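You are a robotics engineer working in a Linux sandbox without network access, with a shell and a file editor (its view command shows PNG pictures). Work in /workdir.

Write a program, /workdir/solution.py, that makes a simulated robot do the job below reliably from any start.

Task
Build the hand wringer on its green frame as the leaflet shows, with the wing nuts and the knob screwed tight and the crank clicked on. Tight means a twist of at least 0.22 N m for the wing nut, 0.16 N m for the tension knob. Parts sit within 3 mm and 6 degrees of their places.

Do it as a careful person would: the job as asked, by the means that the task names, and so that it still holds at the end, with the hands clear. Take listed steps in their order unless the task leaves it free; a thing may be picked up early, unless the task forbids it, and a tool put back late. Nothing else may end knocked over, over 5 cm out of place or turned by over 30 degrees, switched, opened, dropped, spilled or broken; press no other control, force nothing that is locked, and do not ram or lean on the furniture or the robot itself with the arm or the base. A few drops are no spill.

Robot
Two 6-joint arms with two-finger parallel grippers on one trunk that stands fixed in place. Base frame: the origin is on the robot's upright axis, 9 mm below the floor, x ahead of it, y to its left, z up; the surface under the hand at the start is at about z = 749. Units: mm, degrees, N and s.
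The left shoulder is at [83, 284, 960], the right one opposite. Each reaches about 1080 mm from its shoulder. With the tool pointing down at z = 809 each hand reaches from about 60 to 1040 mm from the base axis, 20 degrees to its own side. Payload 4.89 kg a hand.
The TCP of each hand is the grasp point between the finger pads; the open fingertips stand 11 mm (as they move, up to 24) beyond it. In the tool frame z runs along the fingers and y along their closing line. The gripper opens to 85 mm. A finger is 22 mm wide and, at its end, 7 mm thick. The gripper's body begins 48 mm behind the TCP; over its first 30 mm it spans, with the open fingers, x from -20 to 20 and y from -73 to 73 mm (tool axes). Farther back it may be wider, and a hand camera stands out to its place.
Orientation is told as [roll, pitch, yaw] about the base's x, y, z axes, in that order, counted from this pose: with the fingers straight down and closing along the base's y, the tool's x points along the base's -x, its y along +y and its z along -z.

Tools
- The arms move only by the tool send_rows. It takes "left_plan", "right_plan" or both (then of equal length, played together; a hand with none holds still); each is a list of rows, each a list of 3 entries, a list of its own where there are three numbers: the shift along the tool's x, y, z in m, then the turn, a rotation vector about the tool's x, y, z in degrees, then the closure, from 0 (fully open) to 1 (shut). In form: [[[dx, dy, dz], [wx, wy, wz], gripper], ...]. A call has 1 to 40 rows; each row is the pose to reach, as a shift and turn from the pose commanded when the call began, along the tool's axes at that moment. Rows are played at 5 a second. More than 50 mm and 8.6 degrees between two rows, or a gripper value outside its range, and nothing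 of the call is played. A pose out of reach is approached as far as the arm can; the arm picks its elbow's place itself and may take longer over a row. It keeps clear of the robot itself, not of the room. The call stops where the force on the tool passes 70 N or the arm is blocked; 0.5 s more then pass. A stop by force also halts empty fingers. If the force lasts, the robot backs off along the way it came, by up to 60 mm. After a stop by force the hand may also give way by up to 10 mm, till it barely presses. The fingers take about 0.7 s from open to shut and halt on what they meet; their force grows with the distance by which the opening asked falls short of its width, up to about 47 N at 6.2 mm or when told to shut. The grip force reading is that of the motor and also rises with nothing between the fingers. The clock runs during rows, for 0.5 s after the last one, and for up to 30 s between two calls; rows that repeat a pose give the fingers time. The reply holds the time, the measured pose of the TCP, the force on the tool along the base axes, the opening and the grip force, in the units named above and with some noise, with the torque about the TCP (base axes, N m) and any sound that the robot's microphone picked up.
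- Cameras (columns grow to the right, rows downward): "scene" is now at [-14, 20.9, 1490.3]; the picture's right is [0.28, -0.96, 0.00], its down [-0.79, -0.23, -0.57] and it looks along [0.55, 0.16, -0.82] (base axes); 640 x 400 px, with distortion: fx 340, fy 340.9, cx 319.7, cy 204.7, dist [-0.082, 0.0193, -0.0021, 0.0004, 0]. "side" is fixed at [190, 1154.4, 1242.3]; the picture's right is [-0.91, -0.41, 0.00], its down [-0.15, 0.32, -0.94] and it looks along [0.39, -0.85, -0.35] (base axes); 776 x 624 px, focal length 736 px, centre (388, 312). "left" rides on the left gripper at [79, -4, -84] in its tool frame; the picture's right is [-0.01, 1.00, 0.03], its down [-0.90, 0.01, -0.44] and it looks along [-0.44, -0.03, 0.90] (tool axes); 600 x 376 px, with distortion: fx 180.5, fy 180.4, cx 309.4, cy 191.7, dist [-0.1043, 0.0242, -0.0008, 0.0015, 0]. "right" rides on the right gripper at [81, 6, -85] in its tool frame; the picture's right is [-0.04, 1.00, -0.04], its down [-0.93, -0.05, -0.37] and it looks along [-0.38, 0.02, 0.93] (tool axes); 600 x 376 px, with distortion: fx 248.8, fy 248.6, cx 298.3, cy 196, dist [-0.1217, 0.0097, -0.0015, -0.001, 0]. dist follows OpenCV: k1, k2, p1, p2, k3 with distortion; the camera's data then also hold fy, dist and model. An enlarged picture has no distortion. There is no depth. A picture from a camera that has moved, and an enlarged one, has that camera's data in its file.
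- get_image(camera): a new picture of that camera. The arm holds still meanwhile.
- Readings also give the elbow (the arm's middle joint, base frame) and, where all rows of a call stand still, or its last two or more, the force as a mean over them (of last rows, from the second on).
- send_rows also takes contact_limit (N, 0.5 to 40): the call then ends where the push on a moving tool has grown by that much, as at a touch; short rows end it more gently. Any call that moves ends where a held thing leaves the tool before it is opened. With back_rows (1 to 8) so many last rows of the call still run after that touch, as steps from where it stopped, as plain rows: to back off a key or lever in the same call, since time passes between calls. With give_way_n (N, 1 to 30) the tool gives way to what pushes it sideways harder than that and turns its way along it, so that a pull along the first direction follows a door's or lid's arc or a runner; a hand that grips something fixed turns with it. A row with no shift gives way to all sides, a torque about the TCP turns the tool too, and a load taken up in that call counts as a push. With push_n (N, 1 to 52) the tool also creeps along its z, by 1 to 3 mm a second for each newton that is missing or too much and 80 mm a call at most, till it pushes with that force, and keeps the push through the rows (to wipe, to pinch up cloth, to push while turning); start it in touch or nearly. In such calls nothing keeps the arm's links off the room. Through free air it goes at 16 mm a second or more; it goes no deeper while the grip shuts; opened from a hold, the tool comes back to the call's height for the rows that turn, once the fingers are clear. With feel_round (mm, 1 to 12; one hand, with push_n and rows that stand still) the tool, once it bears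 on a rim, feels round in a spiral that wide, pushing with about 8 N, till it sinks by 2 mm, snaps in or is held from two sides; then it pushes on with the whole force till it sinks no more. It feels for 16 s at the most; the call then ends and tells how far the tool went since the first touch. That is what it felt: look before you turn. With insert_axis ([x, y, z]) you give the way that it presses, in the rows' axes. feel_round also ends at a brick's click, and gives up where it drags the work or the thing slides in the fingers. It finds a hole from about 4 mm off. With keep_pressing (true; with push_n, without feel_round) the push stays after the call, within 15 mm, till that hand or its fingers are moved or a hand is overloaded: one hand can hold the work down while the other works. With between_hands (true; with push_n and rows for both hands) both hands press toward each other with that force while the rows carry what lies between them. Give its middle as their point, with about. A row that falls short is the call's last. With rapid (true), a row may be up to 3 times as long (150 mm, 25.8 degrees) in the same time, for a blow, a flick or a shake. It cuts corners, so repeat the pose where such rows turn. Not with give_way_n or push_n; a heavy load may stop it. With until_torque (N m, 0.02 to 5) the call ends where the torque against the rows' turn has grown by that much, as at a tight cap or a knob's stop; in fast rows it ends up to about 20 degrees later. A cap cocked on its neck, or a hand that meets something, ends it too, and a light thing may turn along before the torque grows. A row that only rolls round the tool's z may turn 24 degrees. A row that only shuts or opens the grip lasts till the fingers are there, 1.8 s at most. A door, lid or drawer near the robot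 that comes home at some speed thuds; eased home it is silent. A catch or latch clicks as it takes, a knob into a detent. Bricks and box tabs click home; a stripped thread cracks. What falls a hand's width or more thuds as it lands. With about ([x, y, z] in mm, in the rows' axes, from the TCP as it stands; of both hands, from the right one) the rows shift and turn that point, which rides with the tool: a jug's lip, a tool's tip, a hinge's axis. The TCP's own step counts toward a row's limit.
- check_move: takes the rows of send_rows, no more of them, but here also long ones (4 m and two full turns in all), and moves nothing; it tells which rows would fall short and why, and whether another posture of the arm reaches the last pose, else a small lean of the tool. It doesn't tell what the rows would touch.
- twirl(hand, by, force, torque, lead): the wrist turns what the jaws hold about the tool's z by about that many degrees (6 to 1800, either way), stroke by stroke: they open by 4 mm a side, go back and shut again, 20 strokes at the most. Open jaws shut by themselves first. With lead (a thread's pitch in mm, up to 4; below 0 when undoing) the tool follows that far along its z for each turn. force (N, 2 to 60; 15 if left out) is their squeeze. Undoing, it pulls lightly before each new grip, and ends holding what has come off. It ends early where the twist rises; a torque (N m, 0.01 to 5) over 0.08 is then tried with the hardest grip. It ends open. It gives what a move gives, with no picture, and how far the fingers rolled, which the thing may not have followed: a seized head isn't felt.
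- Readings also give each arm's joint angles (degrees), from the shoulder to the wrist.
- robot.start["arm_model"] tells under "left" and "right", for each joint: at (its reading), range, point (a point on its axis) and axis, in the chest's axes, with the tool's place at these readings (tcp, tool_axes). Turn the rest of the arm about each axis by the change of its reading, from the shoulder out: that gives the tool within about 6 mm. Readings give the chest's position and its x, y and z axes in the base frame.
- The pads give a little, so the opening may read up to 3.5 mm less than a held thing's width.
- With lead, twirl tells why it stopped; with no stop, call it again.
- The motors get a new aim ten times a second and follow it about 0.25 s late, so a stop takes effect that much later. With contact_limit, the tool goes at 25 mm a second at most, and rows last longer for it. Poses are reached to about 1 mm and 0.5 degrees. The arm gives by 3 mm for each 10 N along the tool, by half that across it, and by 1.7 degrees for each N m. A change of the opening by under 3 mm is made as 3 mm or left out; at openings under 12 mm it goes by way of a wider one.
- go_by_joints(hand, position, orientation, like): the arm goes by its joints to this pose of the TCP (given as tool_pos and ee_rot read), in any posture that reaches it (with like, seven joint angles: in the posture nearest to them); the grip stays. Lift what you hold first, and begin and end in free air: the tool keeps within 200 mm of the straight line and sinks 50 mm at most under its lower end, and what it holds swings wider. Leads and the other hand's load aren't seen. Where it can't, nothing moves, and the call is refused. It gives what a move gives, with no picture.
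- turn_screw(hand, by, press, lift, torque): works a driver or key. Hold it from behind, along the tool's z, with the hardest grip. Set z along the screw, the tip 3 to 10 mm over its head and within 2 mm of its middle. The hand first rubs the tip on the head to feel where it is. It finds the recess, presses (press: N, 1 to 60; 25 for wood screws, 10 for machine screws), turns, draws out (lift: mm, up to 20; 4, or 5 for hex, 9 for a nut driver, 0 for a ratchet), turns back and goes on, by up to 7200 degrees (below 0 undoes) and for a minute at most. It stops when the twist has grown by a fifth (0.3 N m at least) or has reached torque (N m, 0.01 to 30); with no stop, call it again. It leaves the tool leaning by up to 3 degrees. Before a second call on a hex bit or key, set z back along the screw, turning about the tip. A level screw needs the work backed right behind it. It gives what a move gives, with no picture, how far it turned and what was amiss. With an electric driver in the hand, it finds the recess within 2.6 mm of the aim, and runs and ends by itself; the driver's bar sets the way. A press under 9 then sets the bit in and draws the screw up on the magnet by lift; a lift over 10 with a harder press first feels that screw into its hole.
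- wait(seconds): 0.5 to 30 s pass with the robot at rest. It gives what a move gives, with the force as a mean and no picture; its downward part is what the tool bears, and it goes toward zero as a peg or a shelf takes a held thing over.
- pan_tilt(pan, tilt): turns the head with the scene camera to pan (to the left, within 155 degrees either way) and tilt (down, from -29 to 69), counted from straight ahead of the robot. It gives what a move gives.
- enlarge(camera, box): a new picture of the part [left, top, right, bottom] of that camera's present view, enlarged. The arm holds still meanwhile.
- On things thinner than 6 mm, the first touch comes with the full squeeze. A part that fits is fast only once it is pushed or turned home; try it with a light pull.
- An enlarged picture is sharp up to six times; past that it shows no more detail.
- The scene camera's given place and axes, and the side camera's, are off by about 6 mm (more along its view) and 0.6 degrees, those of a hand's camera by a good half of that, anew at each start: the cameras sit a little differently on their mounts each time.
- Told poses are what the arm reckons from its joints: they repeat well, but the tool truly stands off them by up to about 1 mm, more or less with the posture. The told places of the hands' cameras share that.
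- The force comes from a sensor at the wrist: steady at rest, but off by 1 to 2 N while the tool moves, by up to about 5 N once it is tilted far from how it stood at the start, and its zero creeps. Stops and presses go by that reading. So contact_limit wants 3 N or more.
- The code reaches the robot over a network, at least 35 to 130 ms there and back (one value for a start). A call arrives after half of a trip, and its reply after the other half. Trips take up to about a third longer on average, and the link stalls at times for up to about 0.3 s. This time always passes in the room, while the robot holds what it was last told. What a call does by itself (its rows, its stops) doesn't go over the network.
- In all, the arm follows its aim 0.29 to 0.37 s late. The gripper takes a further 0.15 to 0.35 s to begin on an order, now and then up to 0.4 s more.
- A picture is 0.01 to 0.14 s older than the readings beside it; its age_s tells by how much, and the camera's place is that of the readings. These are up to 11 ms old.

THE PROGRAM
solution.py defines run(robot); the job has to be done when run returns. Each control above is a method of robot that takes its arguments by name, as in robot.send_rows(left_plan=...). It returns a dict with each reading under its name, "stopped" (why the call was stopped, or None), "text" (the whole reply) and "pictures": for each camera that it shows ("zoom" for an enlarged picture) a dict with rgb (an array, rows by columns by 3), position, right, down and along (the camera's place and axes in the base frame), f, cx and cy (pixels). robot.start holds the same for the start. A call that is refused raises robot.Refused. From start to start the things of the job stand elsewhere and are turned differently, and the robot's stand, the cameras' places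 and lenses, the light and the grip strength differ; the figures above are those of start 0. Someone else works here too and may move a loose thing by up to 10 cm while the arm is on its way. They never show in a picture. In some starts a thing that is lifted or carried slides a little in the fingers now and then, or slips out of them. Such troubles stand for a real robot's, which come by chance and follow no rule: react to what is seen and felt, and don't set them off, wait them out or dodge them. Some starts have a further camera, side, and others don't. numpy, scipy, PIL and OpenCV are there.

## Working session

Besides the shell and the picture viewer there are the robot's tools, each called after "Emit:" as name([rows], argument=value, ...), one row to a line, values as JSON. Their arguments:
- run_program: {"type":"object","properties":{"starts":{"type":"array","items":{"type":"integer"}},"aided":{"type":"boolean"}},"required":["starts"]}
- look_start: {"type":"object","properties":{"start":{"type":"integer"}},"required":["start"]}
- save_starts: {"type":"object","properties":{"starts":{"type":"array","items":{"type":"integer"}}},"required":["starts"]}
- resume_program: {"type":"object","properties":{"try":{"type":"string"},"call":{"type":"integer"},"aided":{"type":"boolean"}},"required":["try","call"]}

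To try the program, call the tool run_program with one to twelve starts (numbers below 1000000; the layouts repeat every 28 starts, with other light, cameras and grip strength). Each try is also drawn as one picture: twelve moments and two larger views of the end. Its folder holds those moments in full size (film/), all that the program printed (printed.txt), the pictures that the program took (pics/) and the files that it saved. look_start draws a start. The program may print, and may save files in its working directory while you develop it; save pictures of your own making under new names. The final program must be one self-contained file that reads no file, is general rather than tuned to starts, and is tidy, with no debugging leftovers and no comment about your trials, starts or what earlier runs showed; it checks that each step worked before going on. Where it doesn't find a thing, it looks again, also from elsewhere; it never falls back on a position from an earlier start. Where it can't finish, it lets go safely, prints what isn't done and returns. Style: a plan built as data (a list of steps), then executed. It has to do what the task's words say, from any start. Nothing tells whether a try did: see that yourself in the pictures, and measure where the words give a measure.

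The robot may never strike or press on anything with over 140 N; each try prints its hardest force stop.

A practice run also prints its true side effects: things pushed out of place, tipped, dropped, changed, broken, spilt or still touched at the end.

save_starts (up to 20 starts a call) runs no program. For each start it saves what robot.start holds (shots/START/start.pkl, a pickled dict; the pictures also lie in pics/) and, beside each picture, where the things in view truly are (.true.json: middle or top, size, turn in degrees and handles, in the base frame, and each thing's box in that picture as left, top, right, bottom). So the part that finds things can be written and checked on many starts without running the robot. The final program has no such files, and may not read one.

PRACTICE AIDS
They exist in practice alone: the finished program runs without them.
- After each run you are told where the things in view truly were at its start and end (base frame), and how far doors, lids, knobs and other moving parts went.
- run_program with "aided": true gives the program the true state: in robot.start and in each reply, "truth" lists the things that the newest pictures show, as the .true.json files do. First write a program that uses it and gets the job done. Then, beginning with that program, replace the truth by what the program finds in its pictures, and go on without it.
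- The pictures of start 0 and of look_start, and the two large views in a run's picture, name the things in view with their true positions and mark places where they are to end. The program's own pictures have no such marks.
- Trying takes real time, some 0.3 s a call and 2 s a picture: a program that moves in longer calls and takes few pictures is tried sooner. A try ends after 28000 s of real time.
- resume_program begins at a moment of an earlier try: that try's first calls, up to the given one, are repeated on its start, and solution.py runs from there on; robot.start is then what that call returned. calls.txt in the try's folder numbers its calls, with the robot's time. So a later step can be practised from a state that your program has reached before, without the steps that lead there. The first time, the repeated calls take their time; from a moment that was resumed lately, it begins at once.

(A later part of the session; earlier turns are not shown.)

```bash
cd /workdir/dev; cat p6_hand.py
```

```text
# ---------------------------------------------------------------- taking, turning over and setting down

MOST_LEAN = 56.0


@dataclass
class Way:
    """A way to hold a part, and where it is then brought."""
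    cost: float
    arm: Arm
    grasp: Grasp
    goal: np.ndarray = None      # the pose to which the part is first carried
    seat: np.ndarray = None      # in the frame's axes
    release: float = 0.0         # how far above the seat the hand must let go


def strain(arm, tool):
    """How awkward the pose is for the arm."""
    posture = -tool[2, 2] > math.cos(math.radians(MOST_LEAN)) and arm.posture(tool)
    if not posture or abs(posture[1]) > 168:
        return math.inf
    return max(0, -arm.side * posture[0] - 20) / 30 + abs(posture[1]) / 90 + 3 * (1 + tool[2, 2]) + 4 * arm.dazzled


def lowest(tool, gap):
    return apply(tool, gripper(round(gap)).corners)[:, 2].min()


def tool_for(kind, pose, grasp):
    """The tool's pose for a grasp of a lying thing. However a round thing has rolled, the fingers close as nearly
    level as it allows, and go no deeper than level ones."""
    if not kind.round or abs(pose[2, 2]) > 0.5:
        return pose @ grasp.pose
    roll = wrap(heading(pose[2]) + 90 - heading(grasp.pose[:3, 1]), 180)
    level, tool = (pose @ turn(z=angle) @ grasp.pose for angle in (roll, np.clip(roll, -kind.play, kind.play)))
    return lifted(tool, lowest(level, grasp.width) - lowest(tool, grasp.width))


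def is_rolled(kind, pose):
    """Whether it is a wing nut that has rolled onto the tip of one wing."""
    return kind is NUT and abs(pose[2, 0]) > 0.2 and abs(pose[2, 2]) < 0.5


@functools.lru_cache(None)
def fits_round(kind, grasp):
    """Whether the open hand goes round the part without touching it."""
    return all(distance(gripper(round(grasp.opening)), backed(grasp.pose, k), kind.shape, UPRIGHT, 2) > 1.5 for k in (0, 15, 30))


def serves(kind, face, grasp):
    """Whether a part on this face, on a bare table, can be taken or set down with this grasp."""
    tool = tool_for(kind, face, grasp)
    return (-tool[2, 2] > math.cos(math.radians(MOST_LEAN)) and lowest(tool, grasp.width) > 1.25
            and lowest(tool, grasp.opening) > 1.25 and fits_round(kind, grasp))


@functools.lru_cache(None)
def turnings(kind):
    """The faces by way of which a part can be turned upright, the nearest to upright first. Each comes with the
    grasps that set it down on that face, and with those that take it on from there."""
    grasps = (*kind.holds, *kind.others)
    found = [(face, [g for g in grasps if serves(kind, face, g)], ()) for face in kind.faces[:1] + kind.toppling]
    left = kind.faces[1:2] + kind.tumbled
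    for _ in range(3):
        useful = set(kind.holds).union(*(setting for _, setting, _ in found))
        onward = [[g for g in grasps if g in useful and any(serves(kind, face @ twin, g) for twin in kind.twins)]
                  for face in left]
        found += [(face, [g for g in grasps if serves(kind, face, g)], taking) for face, taking in zip(left, onward) if taking]
        left = [face for face, taking in zip(left, onward) if not taking]
    return found


def breadths(thing):
    """How broad the lying thing is, degree by degree round it."""
    return np.ptp([thing.corners @ turn(z=yaw)[:3, 0] for yaw in range(180)], axis=1)


def rough_grasps(thing):
    """Grasps that close on a thing any way round, just above where it lies; on a long one also toward its ends."""
    radius = thing.kind.shape.radius
    for yaw in np.argmin(breadths(thing)) + np.arange(0, 180, 15):
        closing, lengthwise = turn(z=yaw)[:3, :2].T
        reach = (thing.corners - thing.centre) @ closing
        middle, width = thing.centre + closing * (reach.min() + reach.max()) / 2, np.ptp(reach)
        points = [middle] + [middle + lengthwise * way for way in pm(radius - 55) if radius > 80]
        for grasp in pinches(points, closing, width, (9,), SLIGHT + HALFWAY) if width < FULL_GAP - 10 else ():
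            rise = thing.corners[:, 2].min() - lowest(grasp.pose, width / 2)
            for height in np.arange(1, min(np.ptp(thing.corners[:, 2]) / 2, 10), 4):
                yield Grasp(inv(thing.pose) @ lifted(grasp.pose, rise + height), width, grasp.cost + width / 10 + height, 9)


class Handler(Surveyor):
    def hover(self, arm, thing, tool, gap, margin):
        """The pose behind this one from which the hand looks at the thing and comes at it; None if there is no room."""
        lengths = (0, 15, 30, 45, 60, 75, 90) + (125, 160) * bool(thing.kind.shape.radius > 70)
        free = list(itertools.takewhile(lambda T: self.is_clear(arm, [T], gap, margin, skip=[thing], floor=False),
                                        (backed(tool, length) for length in lengths)))
        return free[-1] if len(free) > 4 else None

    def outward(self, pose):
        """The direction that leads from this pose away from the frame's side."""
        across = self.frame.pose[:3, 0]
        return across * np.sign(across @ (pose - self.frame.pose)[:3, 3])

    def lift_off(self, arm, thing, tool, grasp, margin=1.0):
        """The way by which the thing is lifted: straight up, out of its guides or out from under the frame; or None."""
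        if thing.caught:
            way = between(tool, lifted(tool, thing.caught), 15)
            return way if self.is_clear(arm, way, grasp.width, margin, skip=[thing]) else None
        load = Load(thing, grasp, inv(grasp.pose))
        touching = [other for other in self.things if other is not self.frame and other is not thing
                    and distance(thing.kind.shape, tool @ load.pose, other.kind.shape, other.pose, 3) < 3]
        for steps in (((0, 15), (0, 30), (0, 45)), ((0, 8), (15, 12), (30, 15), (45, 15), (60, 20), (75, 30))):
            way = [shift(*self.outward(tool) * out + Z * up) @ tool for out, up in steps]
            if self.is_clear(arm, way, grasp.width, margin, load=load, skip=touching) \
                    and (not touching or self.is_clear(arm, way, grasp.width, margin, skip=[thing])):
                return way
        return None

    def can_take(self, arm, thing, pose, grasp, margin=2.5):
        """If the hand has room to take the thing at this pose with this grasp, the way by which it lifts it."""
        tool = tool_for(thing.kind, pose, grasp)
        misses = sum(np.less(apart(tool @ spin, other), (20, 7.5)).all() for other in self.misses for spin in spins(180))
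        if misses > 1 or (is_rolled(thing.kind, pose) and grasp.pose[2, 2] > 0.2):
            return None
        return (lowest(tool, grasp.width) > self.table + margin - 1.25
                and fits_round(thing.kind, grasp) and self.hover(arm, thing, tool, grasp.opening, margin) is not None
                and self.lift_off(arm, thing, tool, grasp, margin - 1.5))

    def takes(self, thing, pose, ways):
        """Those ways in which the thing can be taken, the best first, each with the twin pose that it applies to,
        its whole cost and the tool's pose once it is lifted."""
        rated = [(way.cost + strain(way.arm, tool_for(thing.kind, pose @ twin, way.grasp)), way, pose @ twin)
                 for way, twin in itertools.product(ways, thing.kind.twins)]
        rated = [(cost + more, way, twin, grasp) for cost, way, twin in rated
                 for more, grasp in ((0, way.grasp), (4, way.grasp.narrow))]
        for cost, way, twin, grasp in sorted(rated, key=lambda r: r[0]):
            lift = cost + way.cost < math.inf and self.can_take(way.arm, thing, twin, grasp)
            if lift:
                if way.goal is None or self.can_carry(way.arm, thing, way.goal, grasp, lift[-1]):
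                    yield replace(way, grasp=grasp), twin, cost, lift[-1]
                else:
                    way.cost = math.inf

    def roominess(self, spots, thing):
        """How far these spots lie from the other things, and how far within the part of the table that is in use."""
        sides = ConvexHull(self.area).equations
        others = np.vstack([apply(t.pose, t.kind.shape.skin[::2])[:, :2] for t in self.things if t is not thing])
        return KDTree(others).query(spots)[0], -(spots @ sides[:, :2].T + sides[:, 2]).max(1)

    def free_spots(self, thing):
        """Bare places on the table for setting the thing down, the roomy and near ones first."""
        low, high = self.area.min(0), self.area.max(0)
        spots = np.array([(x, y) for x in np.arange(low[0], high[0], 20) for y in np.arange(low[1], high[1], 20)])
        radius, (room, inside) = thing.kind.shape.radius, self.roominess(spots, thing)
        detour = np.linalg.norm(spots - thing.centre[:2], axis=1) + np.linalg.norm(spots - self.frame.centre[:2], axis=1)
        worth = np.minimum(room, 110) + 0.4 * np.minimum(inside, 130) - 0.08 * detour
        found = []
        for spacing, most in ((55, 6), (130, 18), (55, 28)):
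            for k in np.argsort(-worth):
                if inside[k] > 0.6 * radius and room[k] > min(radius + 10, 50) and len(found) < most \
                        and all(np.linalg.norm(spots[k] - spot) > spacing for spot in found):
                    found.append(spots[k])
        return found

    def rests(self, thing, face):
        """Poses on this face in which the thing has room on the table."""
        for spot, yaw in itertools.product(self.free_spots(thing), range(0, 360, 30)):
            rest = shift(*spot, self.table) @ turn(z=yaw) @ face
            if all(distance(thing.kind.shape, lifted(rest, height), t.kind.shape, t.pose, 10) >= 10
                   for height in (0, 65) for t in self.things if t is not thing):
                yield rest

    def can_carry(self, arm, thing, goal, grasp, tool):
        """Whether the thing, held with this grasp, can be carried to the goal from this pose of the tool."""
        return self.route(arm, tool, goal @ grasp.pose, grasp.width, Load(thing, grasp, inv(grasp.pose))) is not None

    def can_put(self, arm, thing, rest, grasp, tool):
        return (strain(arm, rest @ grasp.pose) < math.inf and self.can_take(arm, thing, rest, grasp)
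                and self.is_clear(arm, [lifted(rest, up) @ grasp.pose for up in (12, 25, 40)], grasp.width, 4, skip=[thing])
                and self.can_carry(arm, thing, lifted(rest, 25), grasp, tool))

    def relay(self, thing, suits, faces):
        """How to set the thing down elsewhere, upright in a pose that suits, or else on another of these faces, nearer to
        upright: a way to take it now, the twin pose that this applies to and the new pose. None if there is no way."""
        def ways(grasps):
            return [Way(grasp.cost * 0.3, arm, grasp) for arm in self.arms for grasp in grasps]
        for face, setting, taking in faces:
            firsts = list(itertools.islice(self.takes(thing, thing.pose, ways(setting)), 40))
            for rest in self.rests(thing, face) if firsts else ():
                if (suits(rest) if face is thing.kind.faces[0]
                        else not taking or next(self.takes(thing, rest, ways(taking)), None)):
                    for way, twin, _, aloft in firsts:
                        if self.can_put(way.arm, thing, rest, way.grasp, aloft):
                            return way, twin, rest
        return None

    def locate(self, arm, thing, reaches=(10, 7, 4, 3, 2, 1, 0.6), least=0.5):
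        """Measures a lying thing anew from where the hand is, unless it is hidden; returns False if it is not there."""
        kind, picture = thing.kind, arm.look(thing.corners)
        screens = self.screens(picture, arm, thing)
        if is_hidden(picture, kind.shape, thing.pose, screens):
            say("  hidden", kind.name)      # dev
            return True
        alike_from_behind = kind in (GUARD, *ROLLERS) and thing.pose[2, 2] > 0.99
        flips = spins(180) if alike_from_behind else [UPRIGHT]
        pose, support = max((refine_lying([picture], kind, thing.pose @ flip, reaches, screens, True) for flip in flips),
                            key=lambda fit: evidence(picture, kind.shape, fit[0], screens) - apart(fit[0], thing.pose)[1] / 4)
        say(" locate", thing.kind.name, arm.name, support, six_of(inv(thing.pose) @ pose))
        case("locate", self, arm, picture, thing, thing.pose, pose)
        if support < least - kind.ragged:
            return False
        thing.pose = pose
        return True

    def pick(self, arm, thing, grasp):
        name = thing.kind.name
        self.go(arm, self.hover(arm, thing, tool_for(thing.kind, thing.pose, grasp), grasp.opening, 2.5), grasp.opening)
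        if not self.locate(arm, thing):
            thing.state = "unsure"
            raise Trouble("the %s is not where it was" % name)
        lift, tool = self.can_take(arm, thing, thing.pose, grasp, 0.5), tool_for(thing.kind, thing.pose, grasp)
        if not lift or apart(tool, arm.pose)[1] > 40:
            raise Trouble("the %s has to be taken in another way" % name)
        self.misses.append(tool)
        arm.move(backed(tool, 42))
        touched = arm.feel_to(tool, 7, 5)
        if not touched and thing.kind is NUT and abs(thing.pose[2, 2]) < 0.3:      # a wing's tip may lie on the table
            arm.feel_to(lifted(tool, -7), 4, 1)
            arm.move(lifted(arm.aim, -4 * abs(tool[2, 1])))
            arm.set_gap(grasp.width - 5)
        if not touched and arm.gap > grasp.width - 4:
            arm.set_gap(0)
        say(" grip", touched, arm.gap, grasp.width, six_of(inv(tool) @ arm.pose), arm.force)
        if touched or abs(arm.gap - grasp.width) > 4 or not self.locate(arm, thing, (3, 2, 1, 0.6), 0.57):
            thing.state = "unsure"
            arm.set_gap(max(grasp.opening, arm.gap + 5))
            arm.retreat(70)
            raise Trouble("the fingers did not close on the " + name)
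        self.misses.pop()
        arm.load, thing.state = Load(thing, grasp, inv(arm.pose) @ thing.pose, arm.gap), "held"
        thing.caught = 0.0
        if arm.follow(lift, contact_limit=25):
            self.let_go(arm, "unsure")
            raise Trouble("the %s does not come free" % name)

    def measure_load(self, arm, also=()):
        """Measures how the load lies in the fingers, where it may have sunk and swung; returns the picture,
        which also holds the other points."""
        load = arm.load
        shape = load.thing.kind.shape
        picture = arm.look(np.vstack([apply(arm.pose @ load.pose, shape.corners), *also]), 15)
        screens = self.screens(picture, arm)
        pads = shift(z=fingertip(arm.gap) - 6)
        ray, down = unit(pads[:3, 3] - arm.mount[:3, 3]), -arm.pose[2, :3]
        if load.thing.kind is SPRING:      # its coils show neither a slight tilt nor its distance well
            spread, tilts = (0.3, 0.3, 3, 0.05, 0.05, 0.05, 6), (0,)
        else:
            roll = 10 if load.thing.kind is CRANK else 0.5      # about its round handle
            spread, tilts = (1 + 2 * abs(down[0]), 0.5, 4, roll, 20, 0.7, 1), np.arange(-45, 46, min(5, 170 / shape.radius))
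< truncated lines 263-282 >
... as its ends may have swung."""
        load = arm.load
        radius = load.thing.kind.shape.radius
        above = load.tool_at(lifted(pose, 0.6 * radius))
        if radius > 45 and self.is_clear(arm, [above], arm.gap, 2, load=load) and self.way_to(arm, above):
            self.go(arm, above)
            self.measure_load(arm)
        if not self.is_clear(arm, [load.tool_at(pose)], arm.gap, 0.5):
            raise Trouble("the %s has slid too far in the fingers" % load.thing.kind.name)
        self.go(arm, load.tool_at(pose))

    def let_go(self, arm, state, back=50, ease=None):
        load, arm.load = arm.load, None
        load.thing.pose, load.thing.state = arm.pose @ load.pose, state
        arm.set_gap(load.gap + (ease or load.grasp.slack))
        say(" let go", arm.gap, arm.force, arm.reply.get("heard"))
        toward_wall = -arm.aim[:3, 2] @ self.frame.pose[:3, 0]
        arm.retreat(min(back, 85 / max(toward_wall, 0.1)))

    def set_down(self, arm, rest):
        load = arm.load
        self.bring(arm, lifted(rest, 25))
        self.measure_load(arm)
        arm.feel_to(load.tool_at(lifted(rest, 25)), 10, 5)
        if not arm.feel_to(load.tool_at(lifted(rest, 5)), 5, 5):
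            arm.feel_to(load.tool_at(lifted(rest, -1.5)), 4, 1.5)
        say(" set down", six_of(inv(rest) @ arm.pose @ load.pose), arm.force)
        self.let_go(arm, "loose")
        load.thing.pose = rest

    def is_open(self, spot, thing):
        """Whether a hand has room to lean every way over this spot of the table."""
        tools = [shift(*spot, self.table + 30) @ turn(*lean) @ DOWN for lean in 25 * np.array([X, -X, Y, -Y])]
        return any(self.is_clear(arm, tools, FULL_GAP, 3, skip=[thing], floor=False) for arm in self.arms)

    def way_out(self, arm, load, goals):
        """The shifts by which the hand draws a thing, just above what it lies on and with as much room as it finds,
        as near as it gets to one of the goals; and how far from that it ends."""
        thing, tool = load.thing, load.thing.pose @ load.grasp.pose
        height = 14 if distance(thing.kind.shape, thing.pose, FRAME.shape, self.frame.pose, 3) < 3 else 4
        ways, front, seen = [(math.inf, [])], [(0, math.inf, (0, 0), [shift(z=height)])], {(0, 0)}
        while front and len(seen) < 450 and ways[-1][0] > 20:
            _, far, cell, way = heapq.heappop(front)
            ways += [(far, way + [shift(*cell, 3)])] * (math.hypot(*cell) > 70)
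            for x, y in set(itertools.product(*((v - 20, v, v + 20) for v in cell))) - seen:
                seen.add((x, y))
                steps = [shift((x + cell[0]) / 2, (y + cell[1]) / 2, height), shift(x, y, height)]
                room = min(self.clearance(arm, step @ tool, load.grasp.width, load, limit=20, floor=False) or 0 for step in steps)
                if room >= min(math.hypot(x, y) / 20, 6):
                    left = np.linalg.norm(goals - thing.centre[:2] - (x, y), axis=1).min()
                    heapq.heappush(front, (left + 600 / room, left, (x, y), way + steps))
        return min(ways, key=lambda way: way[0])[::-1]

    def draw_out(self, thing):
        """Pinches a cramped thing any way round and draws it to an open spot; returns whether there was a way."""
        spots = [spot for spot in self.free_spots(thing) if np.linalg.norm(spot - thing.centre[:2]) > 80]
        goals, plans = np.array([spot for spot in spots if self.is_open(spot, thing)] or spots), []
        ways = [(grasp.cost + strain(arm, thing.pose @ grasp.pose), arm, grasp)
                for grasp in rough_grasps(thing) for arm in self.arms]
        for cost, arm, grasp in sorted(ways, key=lambda way: way[0]):
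            hover = self.hover(arm, thing, thing.pose @ grasp.pose, grasp.opening, 1.5) if cost < math.inf else None
            if hover is not None:
                steps, far = self.way_out(arm, Load(thing, grasp, inv(grasp.pose)), goals)
                plans += [(far, arm, grasp, hover, steps)] * bool(steps)
                if far <= 20 or len(plans) > 9:
                    break
        if not plans:
            return False
        far, arm, grasp, hover, steps = min(plans, key=lambda plan: plan[0])
        say("draw out", thing.kind.name, arm.name, grasp.width, grasp.cost, len(steps), far, steps[-1][:2, 3])
        tool = thing.pose @ grasp.pose
        self.go(arm, hover, grasp.opening)
        if self.locate(arm, thing):
            tool = shift(*(thing.pose @ grasp.pose - tool)[:2, 3]) @ tool
            thing.state = "unsure"
            arm.move(backed(tool, 42))
            arm.feel_to(tool, 6, 5)
            arm.set_gap(breadths(thing).min() - 2.5 if thing.kind in (PALE, DARK) else 0)      # a finger can wedge between horns
            if arm.gap > 1.5:
                arm.follow([step @ arm.aim for step in steps], contact_limit=12)
            thing.pose = arm.pose @ inv(grasp.pose)
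            arm.set_gap(max(grasp.opening, arm.gap + 8))
            arm.retreat(70)
        self.things.remove(thing)
        self.find_again(thing.kind, thing.centre)
        return True

    def push_lines(self, thing):
        """The lines along which the thing, or an end of a long one, can be pushed, those that lead to most room first.
        Each is a point at the foot of its near side, a direction and a length."""
        shape, pose, found = thing.kind.shape, lifted(thing.pose, 2), []
        skin = apply(thing.pose, shape.skin)
        kept = [(other.kind.shape, other.pose, distance(shape, pose, other.kind.shape, other.pose, 5) - 1.5)
                for other in self.things if other is not thing and not other.movable]

        def is_free(way):
            return all(distance(shape, shift(*way) @ pose, *other, 5) > least for *other, least in kept)
        for yaw in np.argmin(breadths(thing)) + np.arange(0, 360, 30):
            push, side = turn(z=yaw)[:3, :2].T
            lengths = list(itertools.takewhile(lambda length: is_free(push * length), range(10, 150, 10)))[3:]
            across = (skin - thing.centre) @ side
            for offset in (0, across.min() + 20, across.max() - 20) if np.ptp(across) > 90 else (0,):
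                line = skin[np.abs(across - offset) < 9]
                if lengths and len(line):
                    point = thing.centre + side * offset
                    free, inside = self.roominess(point[:2] + np.outer(lengths, push[:2]), thing)
                    worth = np.minimum(np.minimum(free, 2 * inside + 80), 140) - 0.1 * np.array(lengths)
                    x, y, _ = point + push * ((line - point) @ push).min()
                    found.append((worth.max(), np.array([x, y, skin[:, 2].min()]), push, lengths[worth.argmax()]))
        return [line for worth, *line in sorted(found, key=lambda line: -line[0]) if worth > 25]

    def push_out(self, thing):
        """Pushes a thing that no hand gets round along the table, with shut fingertips; returns whether there was a way."""
        leans = [UPRIGHT] + [turn(*turn(z=way)[:3, 0] * lean) for way in range(0, 360, 45) for lean in (20, 38, 54)]
        heights = [height for height in (3, 11) if height < np.ptp(thing.corners[:, 2]) - 4]
        for (point, push, length), height in itertools.product(self.push_lines(thing), heights):
            tools = [turn(z=heading(push)) @ lean @ spin @ DOWN @ shift(z=-fingertip(0)) for lean in leans for spin in spins(90)]
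            starts = [(arm, shift(*point - push * gap + Z * (height - lowest(tool, 0))) @ tool)
                      for arm in self.arms for tool in tools for gap in (15, 30)]
            for arm, start in sorted((choice for choice in starts if strain(*choice) < math.inf), key=lambda c: strain(*c)):
                path = between(start, shift(*push * (length + 15)) @ start, 15)
                if self.is_clear(arm, [backed(start, back) for back in (0, 15, 30, 50, 75)], 0, 2) \
                        and self.is_clear(arm, path + [backed(path[-1], 35), backed(path[-1], 70)], 0, 3, skip=[thing]):
                    arm.set_gap(0)
                    if self.way_to(arm, backed(start, 75)):
                        say("push out", thing.kind.name, arm.name, (point - thing.centre) @ self.frame.pose[:3, :3], push @ self.frame.pose[:3, :3], length, lean_and_yaw(start))
                        self.go(arm, backed(start, 75))
                        thing.state = "unsure"
                        if not arm.feel_to(start, 6, 5):
                            arm.follow(path, contact_limit=12)
                            thing.pose = shift(*(arm.pose - start)[:2, 3]) @ thing.pose
                        self.doubt_round(thing)
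                        arm.retreat(70)
                        self.things.remove(thing)
                        self.find_again(thing.kind, thing.centre)
                        return True
        return False

    def doubt_round(self, thing):
        """Notes that the thing and the loose ones that it touches may lie otherwise than was thought."""
        for other in self.things:
            if other.state == "loose" and distance(thing.kind.shape, thing.pose, other.kind.shape, other.pose, 5) < 5:
                other.state = "unsure"

    def in_the_way(self, thing):
        """The fewest of the loose parts round the thing without which a hand would have room to take it."""
        grasps = {grasp for _, setting, _ in turnings(thing.kind) for grasp in setting}
        ways = [Way(0, arm, grasp) for arm in self.arms for grasp in grasps]
        near = sorted((other for other in self.things if other.movable and other is not thing),
                      key=lambda other: distance(other.kind.shape, other.pose, thing.kind.shape, thing.pose, 300))[:4]
        cleared = copy.copy(self)
        for group in (group for size in range(4) for group in itertools.combinations(near, size)):
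            cleared.things = [other for other in self.things if other not in group]
            if next(cleared.takes(thing, thing.pose, ways), None):
                return group
        return ()

    def rearrange(self, things, ways):
        """Moves one of the things so that it can be taken in one of the ways, or else moves a part out of its way."""
        def aims():
            for thing in things:
                yield thing, lambda rest: next(self.takes(thing, rest, ways), None), turnings(thing.kind)
            for thing in things:
                for other in self.in_the_way(thing):
                    yield other, lambda rest: apart(rest, thing.pose)[0] > 200 + other.kind.shape.radius, turnings(other.kind)[:1]
        for thing, suits, faces in aims():
            move = self.relay(thing, suits, faces)
            if move:
                way, thing.pose, rest = move
                say("relay", thing.kind.name, way.arm.name, way.grasp.width, way.grasp.slack, way.grasp.cost, rest[:3, 3], rest[2, :3])
                self.pick(way.arm, thing, way.grasp)
                self.set_down(way.arm, rest)
                if not self.locate(way.arm, thing):
                    self.things.remove(thing)
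                    self.find_again(thing.kind, thing.centre)
                return
        if not any(move(thing) for move in (self.draw_out, self.push_out) for thing in things):
            for thing in things:
                self.doubt_round(thing)
            raise Trouble("there is no room to take the " + things[0].kind.name)

    def fetch(self, kind, ways):
        """Gets a part of this kind into a hand in one of the ways, and returns that way."""
        if not ways:
            raise Trouble("no hand gets to the place of the " + kind.name)
        for _ in range(5):
            if not self.of(kind, "loose") and not self.find_again(kind, self.frame.centre):
                raise Stubborn("no %s is in sight" % kind.name)
            things = [thing for thing in self.of(kind, "loose") if thing.caught] or self.of(kind, "loose")
            steady = [thing for thing in things if not is_rolled(kind, thing.pose)]
            direct = [(thing, *take) for thing in steady for take in itertools.islice(self.takes(thing, thing.pose, ways), 1)]
            if direct:
                thing, way, thing.pose, *_ = min(direct, key=lambda d: d[3])
                self.pick(way.arm, thing, way.grasp)
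                return way
            self.rearrange(things, ways)
        raise Trouble("the %s does not come to lie as it should" % kind.name)

    def free_hand(self, arm):
        """After some trouble: sets down what the hand still holds, and gets it clear of everything."""
        load, arm.load = arm.load, None
        arm.follow([arm.aim], 0 if load else None, settle=3)
        if load and arm.gap > 1.5:
            arm.load, load.gap, load.grasp, thing = load, arm.gap, Grasp(inv(load.pose), arm.gap), load.thing
            load.troubles += 1
            if load.troubles > 2:
                self.put_aside(arm)
                return
            lay_well = thing.kind is not NUT and thing.corners[:, 2].min() < self.table + 7
            rests = itertools.chain([thing.pose] * bool(lay_well), self.rests(thing, thing.kind.faces[0]))
            self.set_down(arm, next((rest for rest in rests if self.can_put(arm, thing, rest, load.grasp, arm.aim)), thing.pose))
            if self.inspect(thing) <= 0:
                thing.state = "unsure"
            return
        if load:
            load.thing.pose, load.thing.state = arm.pose @ load.pose, "unsure"
        elif arm.closure == 1 and arm.gap > 1.5:
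            arm.set_gap(arm.gap + 12)
        if not self.is_clear(arm, [arm.aim], FULL_GAP, 8):
            with contextlib.suppress(Trouble):      # as far as the arm goes
                arm.feel_to(backed(arm.aim, 50), 15, 5)

    def put_aside(self, arm):
        """Leaves a load that has slid far on a bare spot, as nearly on its first face as the hand can lean."""
        load, shape = arm.load, arm.load.thing.kind.shape
        for most, rest in itertools.product((45, 20, 0), list(self.rests(load.thing, load.thing.kind.faces[0]))):
            lean, yaw = lean_and_yaw(load.tool_at(rest))
            tool = turn(*unit(lean) * min(np.linalg.norm(lean), most)) @ turn(z=yaw) @ DOWN
            bottom = min(lowest(tool, arm.gap), apply(tool @ load.pose, shape.corners)[:, 2].min())
            tool = shift(*apply(rest - tool @ load.pose, shape.centre)[:2], self.table - bottom) @ tool
            if self.is_clear(arm, [lifted(tool, up) for up in (5, 20, 35)], min(arm.gap + 13, FULL_GAP), 4, load=load) \
                    and self.way_to(arm, lifted(tool, 35)):
                self.go(arm, lifted(tool, 35))
                break
        self.leave_load(arm)

    def leave_load(self, arm):
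        """Lowers what the hand still holds till something bears it, and lets go."""
        if arm.load:
            arm.feel_to(lifted(arm.aim, self.table - arm.aim[2, 3]), 5, 5)
            self.let_go(arm, "unsure")
```

```bash
cd /workdir; cat runs/064_start386/printed.txt | head -40; cat runs/064_start393/printed.txt | head -30; ls runs/064_start386 runs/064_start393; ls runs/064_start393/pics | tail -30; wc -l runs/064_start3{86,93}/calls.txt
```

```text
Fitting the feed board: the feed board does not come to lie as it should.
Fitting the feed board: the feed board does not come to lie as it should.
Fitting the feed board: the feed board does not come to lie as it should.
Fitting the feed board: the feed board does not come to lie as it should.
Fitting the feed board: the feed board does not come to lie as it should.
Fitting the feed board: the feed board does not come to lie as it should.
Fitting the feed board: the feed board does not come to lie as it should.
Fitting the feed board: the feed board does not come to lie as it should.
Fitting the feed board: the feed board does not come to lie as it should.
Fitting the feed board: the feed board does not come to lie as it should.
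Fitting the feed board: the feed board does not come to lie as it should.
Fitting the feed board: the feed board does not come to lie as it should.
Fitting the feed board: the feed board does not come to lie as it should.
Fitting the feed board: the feed board does not come to lie as it should.
Not finished: feed board, crank.
Fitting the crank: the crank slipped from the fingers.
Fitting the crank: there is no room to take the crank.
Fitting the crank: there is no room to take the crank.
Fitting the crank: there is no room to take the crank.
Fitting the crank: there is no room to take the crank.
Fitting the crank: there is no room to take the crank.
Fitting the crank: there is no room to take the crank.
Fitting the crank: there is no room to take the crank.
Fitting the crank: there is no room to take the crank.
Fitting the crank: there is no room to take the crank.
Fitting the crank: there is no room to take the crank.
Fitting the crank: there is no room to take the crank.
Fitting the crank: there is no room to take the crank.
Fitting the crank: there is no room to take the crank.
Not finished: crank.
runs/064_start386:
calls.txt
film
film.png
pics
printed.txt
solution.py

runs/064_start393:
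calls.txt
film
film.png
pics
printed.txt
solution.py
739_zoom.json
739_zoom.png
741_zoom.json
741_zoom.png
743_zoom.json
743_zoom.png
747_right.json
747_right.png
749_right.json
749_right.png
751_zoom.json
751_zoom.png
753_zoom.json
753_zoom.png
755_zoom.json
755_zoom.png
757_zoom.json
757_zoom.png
762_right.json
762_right.png
764_right.json
764_right.png
766_zoom.json
766_zoom.png
768_zoom.json
768_zoom.png
770_zoom.json
770_zoom.png
772_zoom.json
772_zoom.png
 1901 runs/064_start386/calls.txt
  716 runs/064_start393/calls.txt
 2617 total
```

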